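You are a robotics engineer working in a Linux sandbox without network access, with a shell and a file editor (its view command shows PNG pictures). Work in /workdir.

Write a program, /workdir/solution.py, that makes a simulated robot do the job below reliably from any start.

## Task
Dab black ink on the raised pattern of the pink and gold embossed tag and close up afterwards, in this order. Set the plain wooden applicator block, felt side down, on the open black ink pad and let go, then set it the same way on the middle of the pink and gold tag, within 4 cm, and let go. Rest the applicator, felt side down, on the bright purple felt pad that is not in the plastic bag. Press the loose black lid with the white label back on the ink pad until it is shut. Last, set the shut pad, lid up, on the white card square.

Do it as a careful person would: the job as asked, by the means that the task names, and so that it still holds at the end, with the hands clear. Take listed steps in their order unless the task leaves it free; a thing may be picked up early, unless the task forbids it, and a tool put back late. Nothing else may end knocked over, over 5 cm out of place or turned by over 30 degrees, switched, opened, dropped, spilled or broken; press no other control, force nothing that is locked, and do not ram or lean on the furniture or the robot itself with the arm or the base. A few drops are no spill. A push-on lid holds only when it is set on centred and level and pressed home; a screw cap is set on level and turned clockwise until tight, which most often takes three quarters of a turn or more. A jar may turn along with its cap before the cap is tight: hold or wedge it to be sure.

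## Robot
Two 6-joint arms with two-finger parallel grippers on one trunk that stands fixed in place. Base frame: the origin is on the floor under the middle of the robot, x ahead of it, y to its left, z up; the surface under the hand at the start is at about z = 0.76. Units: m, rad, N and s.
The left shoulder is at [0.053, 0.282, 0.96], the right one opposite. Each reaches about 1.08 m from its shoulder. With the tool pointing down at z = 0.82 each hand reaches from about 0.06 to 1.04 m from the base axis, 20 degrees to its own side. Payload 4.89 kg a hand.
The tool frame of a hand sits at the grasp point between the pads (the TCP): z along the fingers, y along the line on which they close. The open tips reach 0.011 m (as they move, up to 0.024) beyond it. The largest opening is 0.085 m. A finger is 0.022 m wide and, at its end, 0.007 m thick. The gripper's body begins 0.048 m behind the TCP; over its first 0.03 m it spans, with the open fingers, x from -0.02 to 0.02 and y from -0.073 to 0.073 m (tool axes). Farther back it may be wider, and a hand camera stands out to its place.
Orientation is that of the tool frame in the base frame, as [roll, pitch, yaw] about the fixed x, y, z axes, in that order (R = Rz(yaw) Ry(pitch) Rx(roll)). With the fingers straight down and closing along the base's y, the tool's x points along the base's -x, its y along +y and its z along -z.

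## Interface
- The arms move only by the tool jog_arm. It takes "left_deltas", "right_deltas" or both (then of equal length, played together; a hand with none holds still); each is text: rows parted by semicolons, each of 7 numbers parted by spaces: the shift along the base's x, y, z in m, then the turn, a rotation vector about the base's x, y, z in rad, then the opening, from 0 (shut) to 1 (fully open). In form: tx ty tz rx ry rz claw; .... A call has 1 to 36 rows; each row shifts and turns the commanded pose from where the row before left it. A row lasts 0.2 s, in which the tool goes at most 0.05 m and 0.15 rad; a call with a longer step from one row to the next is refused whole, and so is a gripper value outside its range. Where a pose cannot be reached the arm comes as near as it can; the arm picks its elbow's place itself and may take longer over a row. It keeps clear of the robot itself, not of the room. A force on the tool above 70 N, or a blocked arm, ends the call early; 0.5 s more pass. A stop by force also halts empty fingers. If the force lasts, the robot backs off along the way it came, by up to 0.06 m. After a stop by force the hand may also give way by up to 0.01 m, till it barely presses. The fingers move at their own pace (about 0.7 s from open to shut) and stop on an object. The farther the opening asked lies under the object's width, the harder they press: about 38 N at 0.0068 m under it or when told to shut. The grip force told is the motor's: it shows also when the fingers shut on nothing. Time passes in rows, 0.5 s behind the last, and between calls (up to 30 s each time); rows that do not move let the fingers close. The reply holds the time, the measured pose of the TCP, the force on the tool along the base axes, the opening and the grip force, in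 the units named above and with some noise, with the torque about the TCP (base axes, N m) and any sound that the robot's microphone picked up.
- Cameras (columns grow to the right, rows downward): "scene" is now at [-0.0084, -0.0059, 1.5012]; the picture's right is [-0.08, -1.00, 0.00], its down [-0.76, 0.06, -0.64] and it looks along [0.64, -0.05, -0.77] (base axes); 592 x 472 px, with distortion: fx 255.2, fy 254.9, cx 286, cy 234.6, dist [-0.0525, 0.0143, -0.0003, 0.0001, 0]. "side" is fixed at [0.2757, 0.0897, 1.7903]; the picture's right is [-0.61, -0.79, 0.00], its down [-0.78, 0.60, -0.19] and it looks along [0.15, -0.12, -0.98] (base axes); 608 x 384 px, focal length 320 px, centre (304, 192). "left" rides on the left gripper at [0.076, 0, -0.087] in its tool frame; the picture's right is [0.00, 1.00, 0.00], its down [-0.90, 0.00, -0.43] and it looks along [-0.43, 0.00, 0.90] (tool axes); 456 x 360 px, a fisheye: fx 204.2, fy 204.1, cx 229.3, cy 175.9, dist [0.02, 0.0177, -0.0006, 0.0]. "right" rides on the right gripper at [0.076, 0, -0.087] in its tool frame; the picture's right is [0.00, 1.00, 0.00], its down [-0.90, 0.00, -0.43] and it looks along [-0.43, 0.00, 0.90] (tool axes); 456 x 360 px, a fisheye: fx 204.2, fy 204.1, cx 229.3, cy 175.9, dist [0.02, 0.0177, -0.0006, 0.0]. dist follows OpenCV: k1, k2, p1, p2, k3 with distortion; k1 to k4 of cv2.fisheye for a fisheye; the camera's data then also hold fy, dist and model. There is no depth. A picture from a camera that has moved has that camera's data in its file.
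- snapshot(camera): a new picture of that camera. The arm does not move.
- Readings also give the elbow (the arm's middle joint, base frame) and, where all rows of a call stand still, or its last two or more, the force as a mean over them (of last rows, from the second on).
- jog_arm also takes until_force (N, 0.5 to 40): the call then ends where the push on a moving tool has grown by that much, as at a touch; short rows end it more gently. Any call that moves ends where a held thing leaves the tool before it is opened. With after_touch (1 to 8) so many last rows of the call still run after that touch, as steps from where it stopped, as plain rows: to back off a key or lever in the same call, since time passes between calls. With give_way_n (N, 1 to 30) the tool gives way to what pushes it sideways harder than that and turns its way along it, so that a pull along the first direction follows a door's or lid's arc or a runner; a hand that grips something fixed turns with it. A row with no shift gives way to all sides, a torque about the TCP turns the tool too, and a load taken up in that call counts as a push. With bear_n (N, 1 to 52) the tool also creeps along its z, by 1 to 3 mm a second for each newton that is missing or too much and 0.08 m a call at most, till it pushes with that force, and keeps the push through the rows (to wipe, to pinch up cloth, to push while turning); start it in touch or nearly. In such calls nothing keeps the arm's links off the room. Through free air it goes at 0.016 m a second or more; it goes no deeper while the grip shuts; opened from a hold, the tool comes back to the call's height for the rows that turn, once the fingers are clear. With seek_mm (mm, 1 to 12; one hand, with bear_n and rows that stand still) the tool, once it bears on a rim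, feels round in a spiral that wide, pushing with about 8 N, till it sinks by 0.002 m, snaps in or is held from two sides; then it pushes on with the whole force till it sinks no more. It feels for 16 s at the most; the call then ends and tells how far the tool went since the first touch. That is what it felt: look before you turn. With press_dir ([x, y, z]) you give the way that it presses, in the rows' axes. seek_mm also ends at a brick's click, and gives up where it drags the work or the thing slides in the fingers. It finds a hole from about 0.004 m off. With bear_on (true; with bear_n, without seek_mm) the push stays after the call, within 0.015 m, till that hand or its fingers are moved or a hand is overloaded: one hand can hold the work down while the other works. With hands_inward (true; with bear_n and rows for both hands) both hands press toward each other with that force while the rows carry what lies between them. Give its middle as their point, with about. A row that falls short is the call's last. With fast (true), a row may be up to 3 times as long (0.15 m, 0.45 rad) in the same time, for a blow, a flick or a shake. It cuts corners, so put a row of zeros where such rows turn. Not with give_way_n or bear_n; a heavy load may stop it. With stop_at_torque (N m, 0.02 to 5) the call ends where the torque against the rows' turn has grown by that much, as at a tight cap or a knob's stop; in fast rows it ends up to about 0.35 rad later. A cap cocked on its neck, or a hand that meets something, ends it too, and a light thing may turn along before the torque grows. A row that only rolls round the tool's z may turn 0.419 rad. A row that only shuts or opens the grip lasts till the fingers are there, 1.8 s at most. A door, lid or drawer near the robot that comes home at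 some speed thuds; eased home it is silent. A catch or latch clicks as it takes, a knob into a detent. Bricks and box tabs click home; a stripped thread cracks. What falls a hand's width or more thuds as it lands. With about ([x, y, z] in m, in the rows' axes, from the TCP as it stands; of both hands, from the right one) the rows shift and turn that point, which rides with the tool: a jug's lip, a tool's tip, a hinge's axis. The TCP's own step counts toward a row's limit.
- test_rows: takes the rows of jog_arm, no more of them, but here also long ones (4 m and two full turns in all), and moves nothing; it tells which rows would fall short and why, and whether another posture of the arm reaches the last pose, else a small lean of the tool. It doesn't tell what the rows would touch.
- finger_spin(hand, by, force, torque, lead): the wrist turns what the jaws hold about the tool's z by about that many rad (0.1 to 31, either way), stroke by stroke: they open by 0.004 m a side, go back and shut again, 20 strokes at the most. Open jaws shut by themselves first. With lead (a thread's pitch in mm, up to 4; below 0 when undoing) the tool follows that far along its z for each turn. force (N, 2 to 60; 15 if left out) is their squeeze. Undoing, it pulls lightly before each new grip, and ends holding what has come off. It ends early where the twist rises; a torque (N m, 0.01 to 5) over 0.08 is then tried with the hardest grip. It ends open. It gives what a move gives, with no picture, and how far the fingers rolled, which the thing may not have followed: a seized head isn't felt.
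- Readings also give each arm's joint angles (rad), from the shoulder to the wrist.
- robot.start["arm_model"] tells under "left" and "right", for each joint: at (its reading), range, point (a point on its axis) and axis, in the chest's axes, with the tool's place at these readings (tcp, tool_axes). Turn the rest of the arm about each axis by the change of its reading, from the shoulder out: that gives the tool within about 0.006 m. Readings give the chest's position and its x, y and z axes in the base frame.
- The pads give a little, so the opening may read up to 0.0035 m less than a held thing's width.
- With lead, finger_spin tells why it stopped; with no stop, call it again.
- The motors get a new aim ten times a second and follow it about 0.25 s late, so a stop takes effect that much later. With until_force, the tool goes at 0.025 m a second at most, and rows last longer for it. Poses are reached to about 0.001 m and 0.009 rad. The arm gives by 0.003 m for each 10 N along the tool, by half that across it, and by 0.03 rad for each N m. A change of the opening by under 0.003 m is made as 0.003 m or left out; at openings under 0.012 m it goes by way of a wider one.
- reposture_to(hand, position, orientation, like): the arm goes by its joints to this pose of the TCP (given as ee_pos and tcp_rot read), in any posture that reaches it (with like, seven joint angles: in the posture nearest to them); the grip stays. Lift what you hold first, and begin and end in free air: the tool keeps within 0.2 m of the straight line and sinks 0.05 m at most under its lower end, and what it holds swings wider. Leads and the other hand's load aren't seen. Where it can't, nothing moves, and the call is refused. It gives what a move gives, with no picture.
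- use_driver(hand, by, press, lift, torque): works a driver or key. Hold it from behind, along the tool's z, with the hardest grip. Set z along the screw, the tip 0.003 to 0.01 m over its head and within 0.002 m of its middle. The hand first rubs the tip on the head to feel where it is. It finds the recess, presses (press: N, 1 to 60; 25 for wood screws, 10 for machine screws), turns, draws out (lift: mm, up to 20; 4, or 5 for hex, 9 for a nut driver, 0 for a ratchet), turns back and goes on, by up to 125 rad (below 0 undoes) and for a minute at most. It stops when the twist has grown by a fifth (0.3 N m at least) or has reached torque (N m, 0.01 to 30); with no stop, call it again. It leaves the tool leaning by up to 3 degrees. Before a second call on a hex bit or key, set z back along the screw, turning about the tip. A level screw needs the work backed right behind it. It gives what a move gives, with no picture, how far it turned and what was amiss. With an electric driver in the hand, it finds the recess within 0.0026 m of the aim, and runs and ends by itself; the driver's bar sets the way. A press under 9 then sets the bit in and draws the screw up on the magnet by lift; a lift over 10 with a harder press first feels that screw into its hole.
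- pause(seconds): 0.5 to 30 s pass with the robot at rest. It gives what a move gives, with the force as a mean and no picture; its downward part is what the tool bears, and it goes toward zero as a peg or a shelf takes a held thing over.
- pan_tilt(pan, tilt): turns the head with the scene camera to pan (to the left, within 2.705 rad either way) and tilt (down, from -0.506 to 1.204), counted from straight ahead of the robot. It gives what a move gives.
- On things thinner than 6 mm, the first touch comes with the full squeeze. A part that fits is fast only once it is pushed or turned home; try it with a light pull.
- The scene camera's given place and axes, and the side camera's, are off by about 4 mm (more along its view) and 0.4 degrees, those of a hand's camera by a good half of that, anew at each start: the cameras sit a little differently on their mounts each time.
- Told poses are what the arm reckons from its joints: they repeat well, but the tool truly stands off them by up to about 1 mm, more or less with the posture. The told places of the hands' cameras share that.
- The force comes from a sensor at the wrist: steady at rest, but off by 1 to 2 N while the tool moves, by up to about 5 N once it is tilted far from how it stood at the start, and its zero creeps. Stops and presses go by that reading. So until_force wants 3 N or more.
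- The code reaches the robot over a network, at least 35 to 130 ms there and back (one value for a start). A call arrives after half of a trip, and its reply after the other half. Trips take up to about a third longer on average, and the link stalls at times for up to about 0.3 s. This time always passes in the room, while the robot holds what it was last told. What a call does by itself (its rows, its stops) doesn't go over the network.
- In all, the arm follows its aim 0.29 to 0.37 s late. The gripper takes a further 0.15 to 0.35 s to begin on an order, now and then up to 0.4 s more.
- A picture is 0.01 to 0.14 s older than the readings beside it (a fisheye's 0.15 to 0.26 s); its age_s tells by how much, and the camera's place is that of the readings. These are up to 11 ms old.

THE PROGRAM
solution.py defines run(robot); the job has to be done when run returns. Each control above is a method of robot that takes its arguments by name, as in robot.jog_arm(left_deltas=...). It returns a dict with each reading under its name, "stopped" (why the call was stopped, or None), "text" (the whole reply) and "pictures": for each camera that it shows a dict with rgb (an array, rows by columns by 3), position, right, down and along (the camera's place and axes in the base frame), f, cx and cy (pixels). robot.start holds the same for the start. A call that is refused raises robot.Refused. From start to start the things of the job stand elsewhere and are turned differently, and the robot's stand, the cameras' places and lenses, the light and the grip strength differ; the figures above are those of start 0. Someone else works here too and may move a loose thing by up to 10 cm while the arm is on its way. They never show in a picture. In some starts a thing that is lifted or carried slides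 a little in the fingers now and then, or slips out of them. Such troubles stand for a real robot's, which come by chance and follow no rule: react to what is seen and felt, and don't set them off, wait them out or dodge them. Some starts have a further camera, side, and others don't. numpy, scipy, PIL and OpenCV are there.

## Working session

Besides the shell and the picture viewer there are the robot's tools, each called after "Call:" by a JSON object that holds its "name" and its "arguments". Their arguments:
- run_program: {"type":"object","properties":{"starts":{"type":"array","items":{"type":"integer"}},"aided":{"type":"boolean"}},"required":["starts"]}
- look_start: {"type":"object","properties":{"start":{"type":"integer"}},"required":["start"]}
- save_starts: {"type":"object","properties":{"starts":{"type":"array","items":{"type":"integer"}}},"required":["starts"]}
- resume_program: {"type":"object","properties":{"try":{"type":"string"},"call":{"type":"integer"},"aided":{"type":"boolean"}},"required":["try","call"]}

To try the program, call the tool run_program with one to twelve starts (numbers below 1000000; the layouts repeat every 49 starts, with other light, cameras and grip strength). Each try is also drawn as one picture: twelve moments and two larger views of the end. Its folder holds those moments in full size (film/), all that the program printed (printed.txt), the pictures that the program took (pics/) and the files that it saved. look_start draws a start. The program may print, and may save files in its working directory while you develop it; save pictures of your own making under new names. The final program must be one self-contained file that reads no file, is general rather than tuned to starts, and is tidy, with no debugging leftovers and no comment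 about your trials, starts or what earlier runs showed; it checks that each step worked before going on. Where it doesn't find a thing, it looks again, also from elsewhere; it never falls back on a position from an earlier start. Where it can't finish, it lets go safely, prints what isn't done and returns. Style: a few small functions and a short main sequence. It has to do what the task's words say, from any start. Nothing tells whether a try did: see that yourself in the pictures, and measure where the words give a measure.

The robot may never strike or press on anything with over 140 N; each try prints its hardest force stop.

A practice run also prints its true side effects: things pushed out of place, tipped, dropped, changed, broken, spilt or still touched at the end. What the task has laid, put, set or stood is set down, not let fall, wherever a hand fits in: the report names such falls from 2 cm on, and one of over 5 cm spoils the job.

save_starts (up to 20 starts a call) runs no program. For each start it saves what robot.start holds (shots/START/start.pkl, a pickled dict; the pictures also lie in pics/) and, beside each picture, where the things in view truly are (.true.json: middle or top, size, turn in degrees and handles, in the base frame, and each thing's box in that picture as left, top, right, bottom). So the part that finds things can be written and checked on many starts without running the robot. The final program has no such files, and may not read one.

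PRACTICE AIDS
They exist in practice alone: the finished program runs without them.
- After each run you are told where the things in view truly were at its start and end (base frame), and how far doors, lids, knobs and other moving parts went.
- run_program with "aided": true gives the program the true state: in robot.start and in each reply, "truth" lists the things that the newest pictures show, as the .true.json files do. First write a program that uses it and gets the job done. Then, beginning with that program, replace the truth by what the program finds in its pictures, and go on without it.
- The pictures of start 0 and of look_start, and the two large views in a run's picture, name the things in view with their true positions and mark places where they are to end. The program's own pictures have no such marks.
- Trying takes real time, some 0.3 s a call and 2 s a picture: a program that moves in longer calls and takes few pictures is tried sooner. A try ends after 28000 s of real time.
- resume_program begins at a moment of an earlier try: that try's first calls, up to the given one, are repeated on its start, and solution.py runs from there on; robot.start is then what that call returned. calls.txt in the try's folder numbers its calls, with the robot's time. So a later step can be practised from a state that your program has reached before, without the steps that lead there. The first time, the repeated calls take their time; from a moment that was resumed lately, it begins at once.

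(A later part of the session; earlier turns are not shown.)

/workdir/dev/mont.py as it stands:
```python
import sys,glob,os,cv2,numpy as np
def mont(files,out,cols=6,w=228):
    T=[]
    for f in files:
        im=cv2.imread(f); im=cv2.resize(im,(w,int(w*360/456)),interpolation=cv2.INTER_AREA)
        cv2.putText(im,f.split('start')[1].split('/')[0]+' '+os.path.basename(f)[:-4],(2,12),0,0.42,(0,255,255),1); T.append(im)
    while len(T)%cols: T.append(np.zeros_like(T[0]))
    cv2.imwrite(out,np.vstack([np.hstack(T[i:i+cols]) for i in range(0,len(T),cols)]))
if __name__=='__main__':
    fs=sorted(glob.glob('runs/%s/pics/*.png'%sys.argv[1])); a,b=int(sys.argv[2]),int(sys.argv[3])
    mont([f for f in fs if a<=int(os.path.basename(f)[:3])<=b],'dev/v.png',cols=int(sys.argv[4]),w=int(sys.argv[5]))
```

Call:
{"name": "run_program", "arguments": {"starts": [286,287,288,289,290,291,292,293,294,295,296,297]}}

```text
start 286: the program ran to its end; ended at 269 s after 110 calls; force stops 0; side effects: none; picture: runs/062_start286/film.png
truly, at the start (base frame, m): wooden ink applicator middle [0.84, 0.003, 0.773], turned 15.0 degrees; black ink pad middle [0.669, -0.106, 0.768], turned 111.0 degrees; inked embossed tag middle [0.406, 0.152, 0.761], turned -135.0 degrees; purple felt pad middle [0.916, 0.074, 0.761], its own corners [[0.891, 0.081, 0.761], [0.916, 0.053, 0.761], [0.936, 0.063, 0.761], [0.918, 0.097, 0.761]], 100% lying open; white mount board square middle [0.483, -0.272, 0.761], turned 39.0 degrees; fluted lid middle [0.671, 0.289, 0.78], turned -120.0 degrees; embossing powder jar middle [0.671, 0.289, 0.771], turned -120.0 degrees; green felt pad middle [0.794, 0.285, 0.77], its own corners [[0.773, 0.295, 0.766], [0.789, 0.263,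 0.771], [0.813, 0.273, 0.774], [0.801, 0.307, 0.77]], 100% lying open; tan felt pad middle [0.79, 0.287, 0.767], its own corners [[0.772, 0.303, 0.763], [0.784, 0.266, 0.768], [0.807, 0.273, 0.771], [0.799, 0.309, 0.766]], 100% lying open; clean felt pad middle [0.795, 0.277, 0.763], its own corners [[0.785, 0.298, 0.762], [0.771, 0.276, 0.764], [0.805, 0.256, 0.765], [0.82, 0.278, 0.762]], 100% lying open; stained craft sheet middle [0.748, 0.075, 0.76], its own corners [[0.602, 0.176, 0.76], [0.616, -0.044, 0.76], [0.894, -0.026, 0.761], [0.88, 0.194, 0.76]], 100% lying open; foil tape roll middle [0.756, 0.347, 0.768], turned -90.0 degrees; speckled grey felt pad middle [0.826, 0.195, 0.762], its own corners [[0.803, 0.211, 0.761], [0.804, 0.182, 0.762], [0.848, 0.179, 0.762], [0.848, 0.208, 0.761]], 100% lying open; magenta felt pad middle [0.807, 0.309, 0.765], its own corners [[0.798, 0.322, 0.762], [0.785, 0.302, 0.762], [0.817, 0.294, 0.767], [0.829, 0.316, 0.768]], 100% lying open; press lever middle [0.868, -0.435, 0.997], turned to -0.0 degrees (shut 0.0, open 80.0); black felt pad middle [0.844, 0.158, 0.762], its own corners [[0.825, 0.173, 0.762], [0.825, 0.145, 0.762], [0.861, 0.141, 0.762], [0.867, 0.172, 0.762]], 100% lying open
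truly, at the end (base frame, m): wooden ink applicator middle [0.917, 0.072, 0.776], turned 129.0 degrees; black ink pad middle [0.481, -0.274, 0.77], turned 40.0 degrees; inked embossed tag middle [0.406, 0.152, 0.761], turned -135.0 degrees; purple felt pad middle [0.916, 0.074, 0.761], its own corners [[0.891, 0.081, 0.761], [0.916, 0.053, 0.761], [0.936, 0.063, 0.761], [0.918, 0.097, 0.761]], 100% lying open; white mount board square middle [0.483, -0.272, 0.761], turned 39.0 degrees; ink pad lid middle [0.481, -0.274, 0.777], turned -141.0 degrees; fluted lid middle [0.671, 0.289, 0.78], turned -120.0 degrees
truly, parts that move: press lever turns from 0 (shut) to 80 (open) degrees: -0 at the start, -0 to -0 on the way, -0 at the end; upper die slides from 0 (shut) to 38 (open) mm: -0 at the start, -0 to -0 on the way, -0 at the end; heat tool switch slides from 0 (shut) to 10 (open) mm: 0 at the start, 0 to 0 on the way, 0 at the end

start 287: the program ran to its end; ended at 273 s after 111 calls; force stops 0; side effects: none; picture: runs/062_start287/film.png
truly, at the start (base frame, m): wooden ink applicator middle [0.803, 0.129, 0.773], turned 171.0 degrees; black ink pad middle [0.637, -0.22, 0.768], turned 34.0 degrees; inked embossed tag middle [0.518, 0.27, 0.761], turned 21.0 degrees; purple felt pad middle [0.916, 0.124, 0.761], its own corners [[0.891, 0.131, 0.761], [0.916, 0.103, 0.761], [0.936, 0.113, 0.761], [0.918, 0.147, 0.761]], 100% lying open; white mount board square middle [0.394, -0.319, 0.761], turned -137.0 degrees; fluted lid middle [0.671, 0.339, 0.78], turned -120.0 degrees; embossing powder jar middle [0.671, 0.339, 0.771], turned -120.0 degrees; stained craft sheet middle [0.748, 0.125, 0.761], its own corners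 [[0.602, 0.226, 0.76], [0.616, 0.006, 0.76], [0.894, 0.024, 0.76], [0.88, 0.244, 0.76]], 100% lying open; ink pad lid middle [0.47, 0.0, 0.766], turned -90.0 degrees; press lever middle [0.868, -0.385, 0.997], turned to -0.0 degrees (shut 0.0, open 80.0); green felt pad middle [0.794, 0.335, 0.77], its own corners [[0.773, 0.345, 0.766], [0.789, 0.313, 0.771], [0.814, 0.323, 0.774], [0.801, 0.357, 0.77]], 100% lying open; speckled grey felt pad middle [0.826, 0.245, 0.762], its own corners [[0.803, 0.261, 0.761], [0.804, 0.232, 0.762], [0.848, 0.229, 0.762], [0.848, 0.258, 0.761]], 100% lying open; clean felt pad middle [0.795, 0.327, 0.763], its own corners [[0.785, 0.348, 0.762], [0.771, 0.326, 0.764], [0.805, 0.306, 0.765], [0.82, 0.328, 0.762]], 100% lying open; upper die middle [0.812, -0.385, 0.848], slid to -0.0 (shut 0.0, open 0.038); black felt pad middle [0.844, 0.208, 0.762], its own corners [[0.825, 0.223, 0.762], [0.825, 0.195, 0.762], [0.861, 0.192, 0.762], [0.867, 0.222, 0.762]], 100% lying open; foil tape roll middle [0.756, 0.397, 0.768], turned -90.0 degrees
truly, at the end (base frame, m): wooden ink applicator middle [0.916, 0.12, 0.776], turned 129.0 degrees; black ink pad middle [0.394, -0.319, 0.77], turned 43.0 degrees; inked embossed tag middle [0.519, 0.269, 0.761], turned 22.0 degrees; purple felt pad middle [0.916, 0.124, 0.761], its own corners [[0.891, 0.131, 0.761], [0.916, 0.103, 0.761], [0.936, 0.113, 0.761], [0.918, 0.147, 0.761]], 100% lying open; white mount board square middle [0.394, -0.319, 0.761], turned -137.0 degrees; ink pad lid middle [0.394, -0.319, 0.777], turned -137.0 degrees; fluted lid middle [0.671, 0.339, 0.78], turned -120.0 degrees; embossing powder jar middle [0.671, 0.339, 0.771], turned -120.0 degrees
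truly, parts that move: press lever turns from 0 (shut) to 80 (open) degrees: -0 at the start, -0 to -0 on the way, -0 at the end; upper die slides from 0 (shut) to 38 (open) mm: -0 at the start, -0 to -0 on the way, -0 at the end; heat tool switch slides from 0 (shut) to 10 (open) mm: 0 at the start, 0 to 0 on the way, 0 at the end

start 288: the program ran to its end; ended at 210 s after 99 calls; force stops 0; side effects: none; picture: runs/062_start288/film.png
truly, at the start (base frame, m): wooden ink applicator middle [0.943, 0.066, 0.773], turned 149.0 degrees; black ink pad middle [0.614, -0.104, 0.768], turned 69.0 degrees; inked embossed tag middle [0.387, 0.319, 0.761], turned -102.0 degrees; purple felt pad middle [0.916, 0.124, 0.761], its own corners [[0.891, 0.131, 0.761], [0.916, 0.103, 0.761], [0.936, 0.113, 0.761], [0.918, 0.147, 0.761]], 100% lying open; white mount board square middle [0.404, -0.158, 0.761], turned -142.0 degrees; fluted lid middle [0.671, 0.339, 0.78], turned -120.0 degrees; embossing powder jar middle [0.671, 0.339, 0.771], turned -120.0 degrees; upper die middle [0.812, -0.385, 0.848], slid to -0.0 (shut 0.0, open 0.038); foil tape roll middle [0.756, 0.397, 0.768], turned -90.0 degrees; press lever middle [0.868, -0.385, 0.997], turned to -0.0 degrees (shut 0.0, open 80.0); smooth foil tag middle [0.83, -0.211, 0.761], turned -94.0 degrees; green felt pad middle [0.794, 0.335, 0.77], its own corners [[0.773, 0.345, 0.766], [0.789, 0.313, 0.771], [0.814, 0.323, 0.774], [0.801, 0.357, 0.77]], 100% lying open; tan felt pad middle [0.79, 0.337, 0.767], its own corners [[0.772, 0.353, 0.763], [0.784, 0.316, 0.768], [0.807, 0.323, 0.771], [0.799, 0.359, 0.766]], 100% lying open; embossing press middle [0.82, -0.385, 0.837],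 turned -90.0 degrees; clean felt pad middle [0.795, 0.327, 0.763], its own corners [[0.785, 0.348, 0.762], [0.771, 0.326, 0.764], [0.805, 0.306, 0.765], [0.82, 0.328, 0.762]], 100% lying open; embossed silver tag middle [0.805, -0.099, 0.761], turned -82.0 degrees
truly, at the end (base frame, m): wooden ink applicator middle [0.919, 0.12, 0.776], turned 126.0 degrees; black ink pad middle [0.405, -0.158, 0.77], turned 38.0 degrees; inked embossed tag middle [0.387, 0.319, 0.761], turned -102.0 degrees; purple felt pad middle [0.916, 0.124, 0.761], its own corners [[0.891, 0.131, 0.761], [0.916, 0.102, 0.761], [0.936, 0.113, 0.761], [0.918, 0.147, 0.761]], 100% lying open; white mount board square middle [0.404, -0.158, 0.761], turned -142.0 degrees; fluted lid middle [0.671, 0.339, 0.78], turned -120.0 degrees; ink pad lid middle [0.405, -0.158, 0.777], turned -141.0 degrees; embossing powder jar middle [0.671, 0.339, 0.771], turned -120.0 degrees
truly, parts that move: upper die slides from 0 (shut) to 38 (open) mm: -0 at the start, -0 to -0 on the way, -0 at the end; press lever turns from 0 (shut) to 80 (open) degrees: -0 at the start, -0 to -0 on the way, -0 at the end; heat tool switch slides from 0 (shut) to 10 (open) mm: 0 at the start, 0 to 0 on the way, 0 at the end

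start 289: the program ran to its end; ended at 305 s after 125 calls; force stops 0; side effects: none; picture: runs/062_start289/film.png
truly, at the start (base frame, m): wooden ink applicator middle [0.824, 0.074, 0.773], turned 132.0 degrees; black ink pad middle [0.618, -0.233, 0.768], turned 166.0 degrees; inked embossed tag middle [0.446, 0.381, 0.761], turned -125.0 degrees; purple felt pad middle [0.916, 0.124, 0.761], its own corners [[0.891, 0.131, 0.761], [0.916, 0.103, 0.761], [0.936, 0.113, 0.761], [0.918, 0.147, 0.761]], 100% lying open; white mount board square middle [0.461, -0.291, 0.761], turned 48.0 degrees; fluted lid middle [0.671, 0.339, 0.78], turned -120.0 degrees; embossing powder jar middle [0.671, 0.339, 0.771], turned -120.0 degrees; press lever middle [0.868, -0.385, 0.997], turned to -0.0 degrees (shut 0.0, open 80.0); lamp head middle [0.785, 0.398, 1.303], turned to -0.0 degrees (shut -30.0, open 30.0); upper die middle [0.812, -0.385, 0.848], slid to -0.0 (shut 0.0, open 0.038); foil tape roll middle [0.756, 0.397, 0.768], turned -90.0 degrees; green felt pad middle [0.794, 0.335, 0.77], its own corners [[0.773, 0.345, 0.766], [0.789, 0.313, 0.771], [0.814, 0.323, 0.774], [0.801, 0.357, 0.77]], 100% lying open; clean felt pad middle [0.795, 0.327, 0.763], its own corners [[0.785, 0.348, 0.762], [0.771, 0.326, 0.764], [0.805, 0.306, 0.765], [0.82, 0.328, 0.762]], 100% lying open; clean felt pad middle [0.802, 0.329, 0.767], its own corners [[0.792, 0.343, 0.764], [0.789, 0.314, 0.766], [0.812, 0.314, 0.769], [0.817, 0.344, 0.769]], 100% lying open; magenta felt pad middle [0.807, 0.359, 0.765], its own corners [[0.798, 0.372, 0.762], [0.785, 0.352, 0.762], [0.817, 0.344, 0.767], [0.829, 0.366, 0.768]], 100% lying open; smooth foil tag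 middle [0.83, -0.211, 0.761], turned -94.0 degrees
truly, at the end (base frame, m): wooden ink applicator middle [0.914, 0.118, 0.776], turned 128.0 degrees; black ink pad middle [0.461, -0.291, 0.77], turned -132.0 degrees; inked embossed tag middle [0.446, 0.381, 0.761], turned -125.0 degrees; purple felt pad middle [0.916, 0.124, 0.761], its own corners [[0.891, 0.131, 0.761], [0.916, 0.103, 0.761], [0.936, 0.113, 0.761], [0.918, 0.147, 0.761]], 100% lying open; white mount board square middle [0.461, -0.291, 0.761], turned 48.0 degrees; ink pad lid middle [0.461, -0.291, 0.777], turned -132.0 degrees; fluted lid middle [0.671, 0.339, 0.78], turned -120.0 degrees; embossing powder jar middle [0.671, 0.339, 0.771], turned -120.0 degrees
truly, parts that move: press lever turns from 0 (shut) to 80 (open) degrees: -0 at the start, -0 to -0 on the way, -0 at the end; lamp head turns from -30 (shut) to 30 (open) degrees: -0 at the start, -0 to -0 on the way, -0 at the end; upper die slides from 0 (shut) to 38 (open) mm: -0 at the start, -0 to -0 on the way, -0 at the end; heat tool switch slides from 0 (shut) to 10 (open) mm: 0 at the start, 0 to 0 on the way, 0 at the end
Could not shut the ink pad: the grip missed the ink pad

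start 290: the program ran to its end; ended at 252 s after 107 calls; force stops 0; side effects: none; picture: runs/062_start290/film.png
truly, at the start (base frame, m): wooden ink applicator middle [0.744, 0.307, 0.773], turned -51.0 degrees; black ink pad middle [0.635, -0.011, 0.768], turned 67.0 degrees; inked embossed tag middle [0.561, 0.434, 0.761], turned 26.0 degrees; purple felt pad middle [0.966, 0.174, 0.761], its own corners [[0.941, 0.181, 0.761], [0.966, 0.153, 0.761], [0.986, 0.163, 0.761], [0.968, 0.197, 0.761]], 100% lying open; white mount board square middle [0.536, -0.176, 0.761], turned -171.0 degrees; ink pad lid middle [0.52, 0.05, 0.766], turned -90.0 degrees; fluted lid middle [0.721, 0.389, 0.78], turned -120.0 degrees; embossing powder jar middle [0.721, 0.389, 0.771], turned -120.0 degrees; lamp head middle [0.835, 0.447, 1.303], turned to -0.0 degrees (shut -30.0, open 30.0); embossed silver tag middle [0.855, -0.049, 0.761], turned -82.0 degrees; foil tape roll middle [0.806, 0.447, 0.768], turned -90.0 degrees; upper die middle [0.862, -0.335, 0.848], slid to -0.0 (shut 0.0, open 0.038); smooth foil tag middle [0.88, -0.161, 0.761], turned -94.0 degrees; green felt pad middle [0.844, 0.385, 0.77], its own corners [[0.823, 0.395, 0.766], [0.839, 0.363, 0.771], [0.864, 0.373, 0.774], [0.851, 0.407, 0.77]], 100% lying open; clean felt pad middle [0.845, 0.377, 0.763], its own corners [[0.835, 0.398, 0.762], [0.821, 0.376, 0.764], [0.855, 0.356, 0.765], [0.87, 0.378, 0.762]], 100% lying open; clean felt pad middle [0.852, 0.379, 0.767], its own corners [[0.842, 0.393, 0.764], [0.839, 0.364, 0.766], [0.862, 0.364, 0.769], [0.867, 0.394, 0.769]], 100% lying open
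truly, at the end (base frame, m): wooden ink applicator middle [0.967, 0.171, 0.776], turned 129.0 degrees; black ink pad middle [0.534, -0.174, 0.77], turned 9.0 degrees; inked embossed tag middle [0.561, 0.434, 0.761], turned 27.0 degrees; purple felt pad middle [0.966, 0.174, 0.761], its own corners [[0.941, 0.181, 0.761], [0.966, 0.153, 0.761], [0.986, 0.163, 0.761], [0.968, 0.197, 0.761]], 100% lying open; white mount board square middle [0.536, -0.176, 0.761], turned -171.0 degrees; fluted lid middle [0.721, 0.389, 0.78], turned -120.0 degrees; ink pad lid middle [0.534, -0.174, 0.777], turned -171.0 degrees; embossing powder jar middle [0.721, 0.389, 0.771], turned -120.0 degrees
truly, parts that move: lamp head turns from -30 (shut) to 30 (open) degrees: -0 at the start, -0 to -0 on the way, -0 at the end; upper die slides from 0 (shut) to 38 (open) mm: -0 at the start, -0 to -0 on the way, -0 at the end; press lever turns from 0 (shut) to 80 (open) degrees: -0 at the start, -0 to -0 on the way, -0 at the end

start 291: the program ran to its end; ended at 275 s after 124 calls; force stops 0; side effects: none; picture: runs/062_start291/film.png
truly, at the start (base frame, m): wooden ink applicator middle [0.766, 0.145, 0.773], turned -173.0 degrees; black ink pad middle [0.615, -0.138, 0.768], turned 171.0 degrees; inked embossed tag middle [0.488, 0.173, 0.761], turned -150.0 degrees; purple felt pad middle [0.916, 0.074, 0.761], its own corners [[0.891, 0.081, 0.761], [0.916, 0.053, 0.761], [0.936, 0.063, 0.761], [0.918, 0.097, 0.761]], 100% lying open; white mount board square middle [0.484, -0.203, 0.761], turned -90.0 degrees; fluted lid middle [0.671, 0.289, 0.78], turned -120.0 degrees; embossing powder jar middle [0.671, 0.289, 0.771], turned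 -120.0 degrees; press lever middle [0.868, -0.435, 0.997], turned to -0.0 degrees (shut 0.0, open 80.0); foil tape roll middle [0.756, 0.347, 0.768], turned -90.0 degrees; upper die middle [0.812, -0.435, 0.848], slid to -0.0 (shut 0.0, open 0.038); embossed silver tag middle [0.805, -0.149, 0.761], turned -82.0 degrees; smooth foil tag middle [0.83, -0.261, 0.761], turned -94.0 degrees; green felt pad middle [0.794, 0.285, 0.77], its own corners [[0.773, 0.295, 0.766], [0.789, 0.263, 0.771], [0.813, 0.273, 0.774], [0.801, 0.307, 0.77]], 100% lying open; tan felt pad middle [0.79, 0.287, 0.767], its own corners [[0.772, 0.303, 0.763], [0.784, 0.266, 0.768], [0.807, 0.273, 0.771], [0.799, 0.309, 0.766]], 100% lying open; clean felt pad middle [0.795, 0.277, 0.763], its own corners [[0.785, 0.298, 0.762], [0.771, 0.276, 0.764], [0.805, 0.256, 0.765], [0.82, 0.278, 0.762]], 100% lying open; clean felt pad middle [0.802, 0.279, 0.767], its own corners [[0.792, 0.293, 0.764], [0.789, 0.264, 0.766], [0.812, 0.264, 0.769], [0.817, 0.294, 0.769]], 100% lying open
truly, at the end (base frame, m): wooden ink applicator middle [0.919, 0.071, 0.776], turned 128.0 degrees; black ink pad middle [0.482, -0.202, 0.77], turned -180.0 degrees; inked embossed tag middle [0.488, 0.173, 0.761], turned -150.0 degrees; purple felt pad middle [0.916, 0.074, 0.761], its own corners [[0.891, 0.081, 0.761], [0.916, 0.053, 0.761], [0.936, 0.063, 0.761], [0.918, 0.097, 0.761]], 100% lying open; white mount board square middle [0.484, -0.203, 0.761], turned -90.0 degrees; ink pad lid middle [0.482, -0.202, 0.777], turned -180.0 degrees; fluted lid middle [0.671, 0.289, 0.78], turned -120.0 degrees
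truly, parts that move: press lever turns from 0 (shut) to 80 (open) degrees: -0 at the start, -0 to -0 on the way, -0 at the end; upper die slides from 0 (shut) to 38 (open) mm: -0 at the start, -0 to -0 on the way, -0 at the end; heat tool switch slides from 0 (shut) to 10 (open) mm: 0 at the start, 0 to 0 on the way, 0 at the end
Could not shut the ink pad: the grip missed the ink pad

start 292: the program ran to its end; ended at 273 s after 111 calls; force stops 0; side effects: none; picture: runs/062_start292/film.png
truly, at the start (base frame, m): wooden ink applicator middle [0.814, 0.044, 0.773], turned -13.0 degrees; black ink pad middle [0.608, -0.238, 0.768], turned 65.0 degrees; inked embossed tag middle [0.483, 0.259, 0.761], turned -6.0 degrees; purple felt pad middle [0.966, 0.074, 0.761], its own corners [[0.941, 0.081, 0.761], [0.966, 0.053, 0.761], [0.986, 0.063, 0.761], [0.968, 0.097, 0.761]], 100% lying open; white mount board square middle [0.423, -0.149, 0.761], turned 0.0 degrees; upper die middle [0.862, -0.435, 0.848], slid to -0.0 (shut 0.0, open 0.038); press lever middle [0.918, -0.435, 0.997], turned to -0.0 degrees (shut 0.0, open 80.0); embossing press middle [0.87, -0.435, 0.837], turned -90.0 degrees; fluted lid middle [0.721, 0.289, 0.78], turned -120.0 degrees; embossing powder jar middle [0.721, 0.289, 0.771], turned -120.0 degrees; smooth foil tag middle [0.88, -0.261, 0.761], turned -94.0 degrees; foil tape roll middle [0.806, 0.347, 0.768], turned -90.0 degrees; green felt pad middle [0.844, 0.285, 0.77], its own corners [[0.822, 0.296, 0.766], [0.839, 0.263, 0.771], [0.863, 0.273, 0.774], [0.85, 0.307, 0.77]], 100% lying open; tan felt pad middle [0.84, 0.287, 0.767], its own corners [[0.822, 0.303, 0.763], [0.834, 0.266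, 0.768], [0.857, 0.273, 0.771], [0.849, 0.309, 0.766]], 100% lying open; lamp head middle [0.835, 0.348, 1.303], turned to -0.0 degrees (shut -30.0, open 30.0); clean felt pad middle [0.845, 0.277, 0.763], its own corners [[0.835, 0.298, 0.762], [0.821, 0.276, 0.764], [0.855, 0.257, 0.765], [0.87, 0.278, 0.762]], 100% lying open
truly, at the end (base frame, m): wooden ink applicator middle [0.969, 0.07, 0.776], turned -53.0 degrees; black ink pad middle [0.422, -0.147, 0.77], turned 1.0 degrees; inked embossed tag middle [0.484, 0.258, 0.761], turned -6.0 degrees; purple felt pad middle [0.966, 0.074, 0.761], its own corners [[0.941, 0.081, 0.761], [0.966, 0.053, 0.761], [0.986, 0.063, 0.761], [0.968, 0.097, 0.761]], 100% lying open; white mount board square middle [0.423, -0.149, 0.761], turned 0.0 degrees; ink pad lid middle [0.422, -0.147, 0.777], turned -179.0 degrees
truly, parts that move: upper die slides from 0 (shut) to 38 (open) mm: -0 at the start, -0 to -0 on the way, -0 at the end; press lever turns from 0 (shut) to 80 (open) degrees: -0 at the start, -0 to -0 on the way, -0 at the end; lamp head turns from -30 (shut) to 30 (open) degrees: -0 at the start, -0 to -0 on the way, -0 at the end

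start 293: the program ran to its end; ended at 307 s after 129 calls; force stops 0; side effects: none; picture: runs/062_start293/film.png
truly, at the start (base frame, m): wooden ink applicator middle [0.693, 0.198, 0.773], turned 73.0 degrees; black ink pad middle [0.665, -0.054, 0.768], turned -92.0 degrees; inked embossed tag middle [0.429, 0.185, 0.761], turned 94.0 degrees; purple felt pad middle [0.916, 0.124, 0.761], its own corners [[0.891, 0.131, 0.761], [0.916, 0.103, 0.761], [0.936, 0.113, 0.761], [0.918, 0.147, 0.761]], 100% lying open; white mount board square middle [0.355, -0.286, 0.761], turned -7.0 degrees; fluted lid middle [0.671, 0.339, 0.78], turned -120.0 degrees; embossing powder jar middle [0.671, 0.339, 0.771], turned -120.0 degrees; foil tape roll middle [0.756, 0.397, 0.768], turned -90.0 degrees; green felt pad middle [0.794, 0.335, 0.77], its own corners [[0.773, 0.345, 0.766], [0.789, 0.313, 0.771], [0.814, 0.323, 0.774], [0.801, 0.357, 0.77]], 100% lying open; tan felt pad middle [0.79, 0.337, 0.767], its own corners [[0.772, 0.353, 0.763], [0.784, 0.316, 0.768], [0.807, 0.323, 0.771], [0.799, 0.359, 0.766]], 100% lying open; clean felt pad middle [0.795, 0.327, 0.763], its own corners [[0.785, 0.348, 0.762], [0.771, 0.326, 0.764], [0.805, 0.306, 0.765], [0.82, 0.328, 0.762]], 100% lying open; magenta felt pad middle [0.807, 0.359, 0.765], its own corners [[0.798, 0.372, 0.762], [0.785, 0.352, 0.762], [0.817, 0.344, 0.767], [0.829, 0.366, 0.768]], 100% lying open; clear plastic bag middle [0.843, 0.36, 0.766]; pink felt pad middle [0.836, 0.359, 0.762], its own corners [[0.814, 0.368, 0.762], [0.819, 0.343, 0.762], [0.857, 0.35, 0.762], [0.854, 0.376, 0.763]], 100% lying open; violet felt pad middle [0.844, 0.341, 0.767], its own corners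 [[0.823, 0.356, 0.77], [0.82, 0.326, 0.767], [0.865, 0.325, 0.765], [0.868, 0.357, 0.768]], 100% lying open; ink pad lid middle [0.47, 0.0, 0.766], turned -90.0 degrees
truly, at the end (base frame, m): wooden ink applicator middle [0.917, 0.12, 0.776], turned 128.0 degrees; black ink pad middle [0.353, -0.287, 0.77], turned 173.0 degrees; inked embossed tag middle [0.429, 0.185, 0.761], turned 94.0 degrees; purple felt pad middle [0.916, 0.124, 0.761], its own corners [[0.891, 0.131, 0.761], [0.916, 0.103, 0.761], [0.936, 0.113, 0.761], [0.918, 0.147, 0.761]], 100% lying open; white mount board square middle [0.355, -0.286, 0.761], turned -7.0 degrees; ink pad lid middle [0.353, -0.287, 0.777], turned 173.0 degrees; fluted lid middle [0.671, 0.339, 0.78], turned -120.0 degrees; embossing powder jar middle [0.671, 0.339, 0.771], turned -120.0 degrees
truly, parts that move: press lever turns from 0 (shut) to 80 (open) degrees: -0 at the start, -0 to -0 on the way, -0 at the end; upper die slides from 0 (shut) to 38 (open) mm: -0 at the start, -0 to -0 on the way, -0 at the end; heat tool switch slides from 0 (shut) to 10 (open) mm: 0 at the start, 0 to 0 on the way, 0 at the end
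Could not set the ink pad on the card: stopped in row 10 (right hand): the held thing left the tool; the commanded pose is now the measured one

start 294: the program ran to its end; ended at 243 s after 107 calls; force stops 0; side effects: none; picture: runs/062_start294/film.png
truly, at the start (base frame, m): wooden ink applicator middle [0.812, 0.012, 0.773], turned 178.0 degrees; black ink pad middle [0.627, -0.2, 0.768], turned 170.0 degrees; inked embossed tag middle [0.319, 0.15, 0.761], turned 138.0 degrees; purple felt pad middle [0.866, 0.124, 0.761], its own corners [[0.841, 0.131, 0.761], [0.866, 0.103, 0.761], [0.886, 0.113, 0.761], [0.868, 0.147, 0.761]], 100% lying open; white mount board square middle [0.389, -0.217, 0.761], turned -55.0 degrees; press lever middle [0.818, -0.385, 0.997], turned to -0.0 degrees (shut 0.0, open 80.0); upper die middle [0.762, -0.385, 0.848], slid to -0.0 (shut 0.0, open 0.038); embossing press middle [0.77, -0.385, 0.837], turned -90.0 degrees; stained craft sheet middle [0.698, 0.125, 0.76], its own corners [[0.552, 0.226, 0.76], [0.566, 0.006, 0.76], [0.844, 0.024, 0.763], [0.83, 0.244, 0.76]], 100% lying open; fluted lid middle [0.621, 0.339, 0.78], turned -120.0 degrees; embossing powder jar middle [0.621, 0.339, 0.771], turned -120.0 degrees; speckled grey felt pad middle [0.776, 0.245, 0.762], its own corners [[0.753, 0.261, 0.761], [0.754, 0.232, 0.762], [0.798, 0.23, 0.762], [0.798, 0.258, 0.761]], 100% lying open; smooth foil tag middle [0.78, -0.211, 0.761], turned -94.0 degrees; black felt pad middle [0.794, 0.208, 0.762], its own corners [[0.775, 0.223, 0.762], [0.775, 0.195, 0.762], [0.811, 0.192, 0.762], [0.817, 0.222, 0.762]], 100% lying open; green felt pad middle [0.744, 0.335, 0.77], its own corners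 [[0.723, 0.345, 0.766], [0.739, 0.313, 0.771], [0.764, 0.323, 0.774], [0.751, 0.357, 0.77]], 100% lying open; tan felt pad middle [0.74, 0.337, 0.767], its own corners [[0.722, 0.353, 0.763], [0.734, 0.316, 0.768], [0.757, 0.323, 0.771], [0.749, 0.359, 0.766]], 100% lying open
truly, at the end (base frame, m): wooden ink applicator middle [0.867, 0.122, 0.776], turned 128.0 degrees; black ink pad middle [0.389, -0.218, 0.77], turned -145.0 degrees; inked embossed tag middle [0.319, 0.15, 0.761], turned 138.0 degrees; purple felt pad middle [0.866, 0.124, 0.761], its own corners [[0.841, 0.131, 0.761], [0.866, 0.103, 0.761], [0.886, 0.113, 0.761], [0.868, 0.147, 0.761]], 100% lying open; white mount board square middle [0.389, -0.217, 0.761], turned -55.0 degrees; ink pad lid middle [0.389, -0.218, 0.777], turned -145.0 degrees; fluted lid middle [0.621, 0.339, 0.78], turned -120.0 degrees; embossing powder jar middle [0.621, 0.339, 0.771], turned -120.0 degrees; foil tape roll middle [0.706, 0.397, 0.768], turned -90.0 degrees
truly, parts that move: press lever turns from 0 (shut) to 80 (open) degrees: -0 at the start, -0 to -0 on the way, -0 at the end; upper die slides from 0 (shut) to 38 (open) mm: -0 at the start, -0 to -0 on the way, -0 at the end; heat tool switch slides from 0 (shut) to 10 (open) mm: 0 at the start, 0 to 0 on the way, 0 at the end

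start 295: the program ran to its end; ended at 211 s after 99 calls; force stops 0; side effects: none; picture: runs/062_start295/film.png
truly, at the start (base frame, m): wooden ink applicator middle [0.937, 0.068, 0.773], turned 156.0 degrees; black ink pad middle [0.572, -0.227, 0.768], turned -23.0 degrees; inked embossed tag middle [0.352, 0.228, 0.761], turned -79.0 degrees; purple felt pad middle [0.866, 0.124, 0.761], its own corners [[0.841, 0.131, 0.761], [0.866, 0.103, 0.761], [0.886, 0.113, 0.761], [0.868, 0.147, 0.761]], 100% lying open; white mount board square middle [0.318, -0.231, 0.761], turned -133.0 degrees; fluted lid middle [0.621, 0.339, 0.78], turned -120.0 degrees; embossing powder jar middle [0.621, 0.339, 0.771], turned -120.0 degrees; press lever middle [0.818, -0.385, 0.997], turned to -0.0 degrees (shut 0.0, open 80.0); foil tape roll middle [0.706, 0.397, 0.768], turned -90.0 degrees; green felt pad middle [0.744, 0.335, 0.77], its own corners [[0.723, 0.345, 0.766], [0.739, 0.313, 0.771], [0.764, 0.323, 0.774], [0.751, 0.357, 0.77]], 100% lying open; tan felt pad middle [0.74, 0.337, 0.767], its own corners [[0.722, 0.353, 0.763], [0.734, 0.316, 0.768], [0.757, 0.323, 0.771], [0.749, 0.359, 0.766]], 100% lying open; clean felt pad middle [0.745, 0.327, 0.763], its own corners [[0.735, 0.348, 0.762], [0.721, 0.326, 0.764], [0.755, 0.307, 0.765], [0.77, 0.328, 0.762]], 100% lying open; clean felt pad middle [0.752, 0.329, 0.767], its own corners [[0.742, 0.343, 0.764], [0.739, 0.314, 0.766], [0.762, 0.314, 0.769], [0.767, 0.344, 0.769]], 100% lying open; magenta felt pad middle [0.757, 0.359, 0.765], its own corners [[0.748, 0.372, 0.762], [0.735, 0.352, 0.762], [0.767, 0.344, 0.767], [0.779, 0.367, 0.768]], 100% lying open; speckled grey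 felt pad middle [0.776, 0.245, 0.762], its own corners [[0.753, 0.261, 0.761], [0.754, 0.232, 0.762], [0.798, 0.23, 0.762], [0.798, 0.258, 0.761]], 100% lying open; upper die middle [0.762, -0.385, 0.848], slid to -0.0 (shut 0.0, open 0.038)
truly, at the end (base frame, m): wooden ink applicator middle [0.868, 0.119, 0.776], turned 128.0 degrees; black ink pad middle [0.32, -0.233, 0.77], turned 47.0 degrees; inked embossed tag middle [0.352, 0.228, 0.761], turned -79.0 degrees; purple felt pad middle [0.866, 0.124, 0.761], its own corners [[0.841, 0.131, 0.761], [0.866, 0.103, 0.761], [0.886, 0.113, 0.761], [0.868, 0.147, 0.761]], 100% lying open; white mount board square middle [0.318, -0.231, 0.761], turned -133.0 degrees; ink pad lid middle [0.32, -0.233, 0.777], turned -133.0 degrees; fluted lid middle [0.621, 0.339, 0.78], turned -120.0 degrees; embossing powder jar middle [0.621, 0.339, 0.771], turned -120.0 degrees; foil tape roll middle [0.706, 0.397, 0.768], turned -90.0 degrees
truly, parts that move: press lever turns from 0 (shut) to 80 (open) degrees: -0 at the start, -0 to -0 on the way, -0 at the end; upper die slides from 0 (shut) to 38 (open) mm: -0 at the start, -0 to -0 on the way, -0 at the end; heat tool switch slides from 0 (shut) to 10 (open) mm: 0 at the start, 0 to 0 on the way, 0 at the end

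start 296: the program ran to its end; ended at 274 s after 110 calls; force stops 0; side effects: none; picture: runs/062_start296/film.png
truly, at the start (base frame, m): wooden ink applicator middle [0.702, 0.139, 0.773], turned 78.0 degrees; black ink pad middle [0.613, -0.16, 0.768], turned -141.0 degrees; inked embossed tag middle [0.31, 0.179, 0.761], turned -153.0 degrees; purple felt pad middle [0.866, 0.124, 0.761], its own corners [[0.841, 0.131, 0.761], [0.866, 0.103, 0.761], [0.886, 0.113, 0.761], [0.868, 0.147, 0.761]], 100% lying open; white mount board square middle [0.447, -0.208, 0.761], turned -172.0 degrees; fluted lid middle [0.621, 0.339, 0.78], turned -120.0 degrees; embossing powder jar middle [0.621, 0.339, 0.771], turned -120.0 degrees; foil tape roll middle [0.706, 0.397, 0.768], turned -90.0 degrees; green felt pad middle [0.744, 0.335, 0.77], its own corners [[0.723, 0.345, 0.766], [0.739, 0.313, 0.771], [0.764, 0.323, 0.774], [0.751, 0.357, 0.77]], 100% lying open; tan felt pad middle [0.74, 0.337, 0.767], its own corners [[0.722, 0.353, 0.763], [0.734, 0.316, 0.768], [0.757, 0.323, 0.771], [0.749, 0.359, 0.766]], 100% lying open; clean felt pad middle [0.745, 0.327, 0.763], its own corners [[0.735, 0.348, 0.762], [0.721, 0.326, 0.764], [0.755, 0.307, 0.765], [0.77, 0.328, 0.762]], 100% lying open; clean felt pad middle [0.752, 0.329, 0.767], its own corners [[0.742, 0.343, 0.764], [0.739, 0.314, 0.766], [0.762, 0.314, 0.769], [0.767, 0.344, 0.769]], 100% lying open; magenta felt pad middle [0.757, 0.359, 0.765], its own corners [[0.748, 0.372, 0.762], [0.735, 0.352, 0.762], [0.767, 0.344, 0.767], [0.779, 0.367, 0.768]], 100% lying open; ink pad lid middle [0.42, 0.0, 0.766], turned -90.0 degrees; speckled grey felt pad middle [0.776,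 0.245, 0.762], its own corners [[0.753, 0.261, 0.761], [0.754, 0.232, 0.762], [0.798, 0.23, 0.762], [0.798, 0.258, 0.761]], 100% lying open; stained craft sheet middle [0.698, 0.125, 0.761], its own corners [[0.552, 0.226, 0.76], [0.566, 0.006, 0.76], [0.844, 0.024, 0.76], [0.83, 0.244, 0.76]], 100% lying open
truly, at the end (base frame, m): wooden ink applicator middle [0.868, 0.121, 0.776], turned 128.0 degrees; black ink pad middle [0.446, -0.207, 0.77], turned -172.0 degrees; inked embossed tag middle [0.31, 0.179, 0.761], turned -153.0 degrees; purple felt pad middle [0.866, 0.124, 0.761], its own corners [[0.841, 0.131, 0.761], [0.866, 0.103, 0.761], [0.886, 0.113, 0.761], [0.868, 0.147, 0.761]], 100% lying open; white mount board square middle [0.447, -0.208, 0.761], turned -172.0 degrees; fluted lid middle [0.621, 0.339, 0.78], turned -120.0 degrees; ink pad lid middle [0.446, -0.207, 0.777], turned -172.0 degrees; embossing powder jar middle [0.621, 0.339, 0.771], turned -120.0 degrees; foil tape roll middle [0.706, 0.397, 0.768], turned -90.0 degrees
truly, parts that move: press lever turns from 0 (shut) to 80 (open) degrees: -0 at the start, -0 to -0 on the way, -0 at the end; upper die slides from 0 (shut) to 38 (open) mm: -0 at the start, -0 to -0 on the way, -0 at the end; heat tool switch slides from 0 (shut) to 10 (open) mm: 0 at the start, 0 to 0 on the way, 0 at the end

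start 297: the program ran to its end; ended at 279 s after 119 calls; force stops 0; side effects: none; picture: runs/062_start297/film.png
truly, at the start (base frame, m): wooden ink applicator middle [0.722, 0.247, 0.773], turned -29.0 degrees; black ink pad middle [0.559, -0.065, 0.768], turned -94.0 degrees; inked embossed tag middle [0.411, 0.383, 0.761], turned -142.0 degrees; purple felt pad middle [0.916, 0.124, 0.761], its own corners [[0.891, 0.131, 0.761], [0.916, 0.103, 0.761], [0.936, 0.113, 0.761], [0.918, 0.147, 0.761]], 100% lying open; white mount board square middle [0.469, -0.35, 0.761], turned -52.0 degrees; press lever middle [0.868, -0.385, 0.997], turned to -0.0 degrees (shut 0.0, open 80.0); upper die middle [0.812, -0.385, 0.848], slid to -0.0 (shut 0.0, open 0.038); fluted lid middle [0.671, 0.339, 0.78], turned -120.0 degrees; embossing powder jar middle [0.671, 0.339, 0.771], turned -120.0 degrees; embossing press middle [0.82, -0.385, 0.837], turned -90.0 degrees; smooth foil tag middle [0.83, -0.211, 0.761], turned -94.0 degrees; foil tape roll middle [0.756, 0.397, 0.768], turned -90.0 degrees; green felt pad middle [0.794, 0.335, 0.77], its own corners [[0.773, 0.345, 0.766], [0.789, 0.313, 0.771], [0.814, 0.323, 0.774], [0.801, 0.357, 0.77]], 100% lying open; tan felt pad middle [0.79, 0.337, 0.767], its own corners [[0.772, 0.353, 0.763], [0.784, 0.316, 0.768], [0.807, 0.323, 0.771], [0.799, 0.359, 0.766]], 100% lying open; clean felt pad middle [0.795, 0.327, 0.763], its own corners [[0.785, 0.348, 0.762], [0.771, 0.326, 0.764], [0.805, 0.306, 0.765], [0.82, 0.328, 0.762]], 100% lying open; clean felt pad middle [0.802, 0.329, 0.767], its own corners [[0.792, 0.343, 0.764], [0.789, 0.314, 0.766], [0.812, 0.314, 0.769], [0.817, 0.344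, 0.769]], 100% lying open
truly, at the end (base frame, m): wooden ink applicator middle [0.917, 0.122, 0.776], turned -51.0 degrees; black ink pad middle [0.468, -0.351, 0.77], turned -142.0 degrees; inked embossed tag middle [0.411, 0.383, 0.761], turned -142.0 degrees; purple felt pad middle [0.916, 0.124, 0.761], its own corners [[0.891, 0.131, 0.761], [0.916, 0.103, 0.761], [0.936, 0.113, 0.761], [0.918, 0.147, 0.761]], 100% lying open; white mount board square middle [0.469, -0.35, 0.761], turned -52.0 degrees; ink pad lid middle [0.468, -0.351, 0.777], turned -142.0 degrees; fluted lid middle [0.671, 0.339, 0.78], turned -120.0 degrees; embossing powder jar middle [0.671, 0.339, 0.771], turned -120.0 degrees
truly, parts that move: press lever turns from 0 (shut) to 80 (open) degrees: -0 at the start, -0 to -0 on the way, -0 at the end; upper die slides from 0 (shut) to 38 (open) mm: -0 at the start, -0 to -0 on the way, -0 at the end; heat tool switch slides from 0 (shut) to 10 (open) mm: 0 at the start, 0 to 0 on the way, 0 at the end
Could not rest the applicator on the purple felt: stopped in row 9 (left hand): the held thing left the tool; the commanded pose is now the measured one
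```

```bash
cd /workdir && cmp solution.py dev/final_v3.py && echo same && python3 dev/verify.py 062; wc -l solution.py
```

```text
same
062_start286 ['043 pad 2', '050 pad 2', '065 tag 5', '070 tag 5']
062_start287 ['045 pad 0', '053 pad 1', '068 tag 6', '075 tag 11']
062_start288 ['031 pad 1', '036 pad 1', '052 tag 7', '057 tag 6']
062_start289 ['045 pad 4', '052 pad 5', '066 tag 14', '071 tag 14']
062_start290 ['043 pad 1', '048 pad 3', '063 tag 3', '068 tag 4']
062_start291 ['046 pad 3', '051 pad 3', '066 tag 3', '071 tag 2']
062_start292 ['045 pad 3', '053 pad 4', '068 tag 4', '075 tag 8']
062_start293 ['044 pad 3', '049 pad 2', '063 tag 1', '068 tag 1']
062_start294 ['041 pad 5', '048 pad 4', '063 tag 3', '068 tag 3']
062_start295 ['032 pad 3', '037 pad 3', '051 tag 3', '056 tag 4']
062_start296 ['047 pad 2', '054 pad 4', '067 tag 4', '074 tag 8']
062_start297 ['043 pad 5', '048 pad 5', '062 tag 4', '067 tag 4']
778 solution.py
```

```bash
cd /workdir && cat dev/verify.py; cat dev/mont.py; ls; ls tries 2>/dev/null | tail -30
```

```text
"""verify.py RUN: for each try, the pictures that show the released applicator on the pad and on the tag."""
import sys,json,glob,os; sys.path.insert(0,'/workdir/dev')
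from final_v2 import *
from mont import mont
from multiprocessing import Pool
def load(f):
    p=json.load(open(f[:-4]+'.json')); p['rgb']=cv2.imread(f)[:,:,::-1].copy(); return p
def one(d):
    s=int(d.split('start')[1]); T={}
    for f in glob.glob('shots/%d/pics/*.true.json'%(s%49)):
        for t in json.load(open(f))['things']: T[t['name']]=np.array(t['centre'])
    out=[];files={}
    for f in sorted(glob.glob(d+'/pics/*.png')):
        if '_left' not in f and '_right' not in f or '/000' in f: continue
        p=load(f); pos=np.array(p['position'])
        if pos[2]<0.94: continue
        for key,name,z in (('pad','black ink pad',0.776),('tag','inked embossed tag',0.761)):
            c=T.get(name)
            if c is None or distance(pos,c)>0.2: continue
            a=recognise(p,APPLICATOR,c[:2],z)
            if a is not None and distance(a,c)<0.06:
                if key=='pad' and 'tag' in files: continue
                out.append('%s %s %.0f'%(os.path.basename(f)[:3],key,distance(a,c)*1e3))
                if key=='tag' or key not in files: files[key]=f
    return d,out,[files[k] for k in ('pad','tag') if k in files]
if __name__=='__main__':
    R=Pool(6).map(one,sorted(glob.glob('runs/%s_*'%sys.argv[1])))
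    for d,o,_ in R: print(d[5:],o)
    mont([f for _,_,fs in R for f in fs],'dev/v.png',cols=6,w=228)
import sys,glob,os,cv2,numpy as np
def mont(files,out,cols=6,w=228):
    T=[]
    for f in files:
        im=cv2.imread(f); im=cv2.resize(im,(w,int(w*360/456)),interpolation=cv2.INTER_AREA)
        cv2.putText(im,f.split('start')[1].split('/')[0]+' '+os.path.basename(f)[:-4],(2,12),0,0.42,(0,255,255),1); T.append(im)
    while len(T)%cols: T.append(np.zeros_like(T[0]))
    cv2.imwrite(out,np.vstack([np.hstack(T[i:i+cols]) for i in range(0,len(T),cols)]))
if __name__=='__main__':
    fs=sorted(glob.glob('runs/%s/pics/*.png'%sys.argv[1])); a,b=int(sys.argv[2]),int(sys.argv[3])
    mont([f for f in fs if a<=int(os.path.basename(f)[:3])<=b],'dev/v.png',cols=int(sys.argv[4]),w=int(sys.argv[5]))
__pycache__
dev
pics
runs
shots
solution.py
start0
```

View /workdir/dev/v.png

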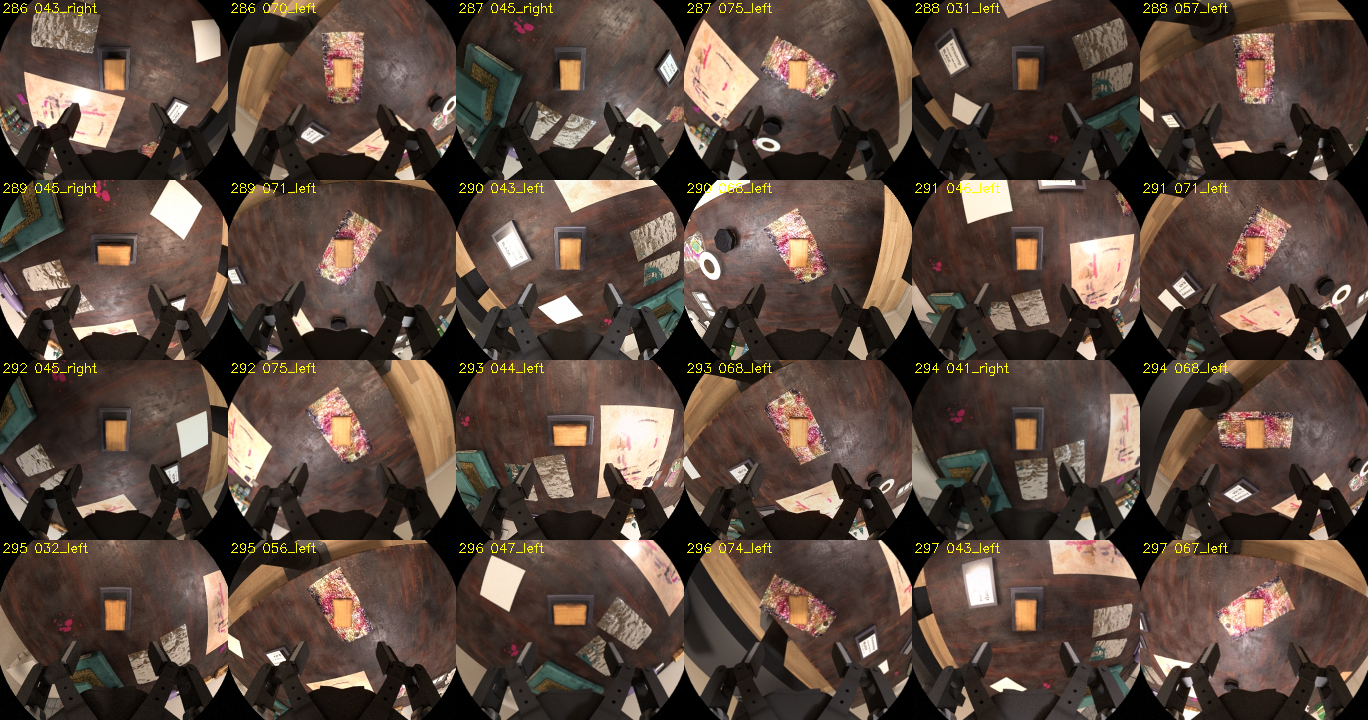

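```bash
cd /workdir && for s in 289 291 293 297; do echo == $s; cat runs/062_start$s/printed.txt; ls runs/062_start$s; done; cat runs/062_start289/calls.txt | tail -70 | cut -c1-200
```

```text
== 289
Could not shut the ink pad: the grip missed the ink pad
calls.txt
film
film.png
pics
printed.txt
solution.py
== 291
Could not shut the ink pad: the grip missed the ink pad
calls.txt
film
film.png
pics
printed.txt
solution.py
== 293
Could not set the ink pad on the card: stopped in row 10 (right hand): the held thing left the tool; the commanded pose is now the measured one
calls.txt
film
film.png
pics
printed.txt
solution.py
== 297
Could not rest the applicator on the purple felt: stopped in row 9 (left hand): the held thing left the tool; the commanded pose is now the measured one
calls.txt
film
film.png
pics
printed.txt
solution.py
56 158.4 s jog_arm
57 158.6 s snapshot
58 159.8 s jog_arm
59 163.9 s jog_arm
60 165.2 s jog_arm
61 166.3 s jog_arm
62 167.9 s jog_arm
63 168.0 s snapshot
64 173.4 s jog_arm
65 173.6 s snapshot
66 179.7 s jog_arm
67 183.6 s jog_arm
68 183.8 s snapshot
69 185.7 s jog_arm
70 187.8 s jog_arm
71 189.3 s jog_arm
72 190.7 s jog_arm
73 194.8 s jog_arm
74 196.0 s pan_tilt
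75 196.2 s snapshot
76 200.9 s jog_arm
77 201.1 s snapshot
78 203.1 s jog_arm
79 203.2 s snapshot
80 209.1 s jog_arm
81 213.4 s jog_arm
82 213.6 s snapshot
83 219.7 s jog_arm
84 223.8 s jog_arm
85 223.9 s snapshot
86 226.1 s jog_arm
87 228.2 s jog_arm
88 230.1 s jog_arm
89 231.6 s jog_arm
90 235.8 s jog_arm
91 235.9 s snapshot
92 239.4 s jog_arm
93 241.6 s jog_arm
94 243.5 s jog_arm
95 247.2 s jog_arm
96 247.4 s snapshot
97 248.7 s jog_arm
98 251.4 s jog_arm
99 253.8 s jog_arm
100 255.2 s jog_arm
101 256.3 s jog_arm
102 257.8 s jog_arm
103 257.9 s snapshot
104 262.4 s jog_arm
105 268.2 s jog_arm
106 269.7 s jog_arm
107 272.4 s jog_arm
108 272.5 s snapshot
109 275.0 s jog_arm
110 275.1 s snapshot
111 278.4 s jog_arm
112 280.6 s jog_arm
113 282.5 s jog_arm
114 285.4 s jog_arm
115 285.6 s snapshot
116 286.8 s jog_arm
117 290.9 s jog_arm
118 292.3 s jog_arm
119 293.6 s jog_arm
120 294.8 s jog_arm
121 296.3 s jog_arm
122 296.4 s snapshot
123 300.8 s jog_arm
124 300.9 s snapshot
125 305.2 s jog_arm
```

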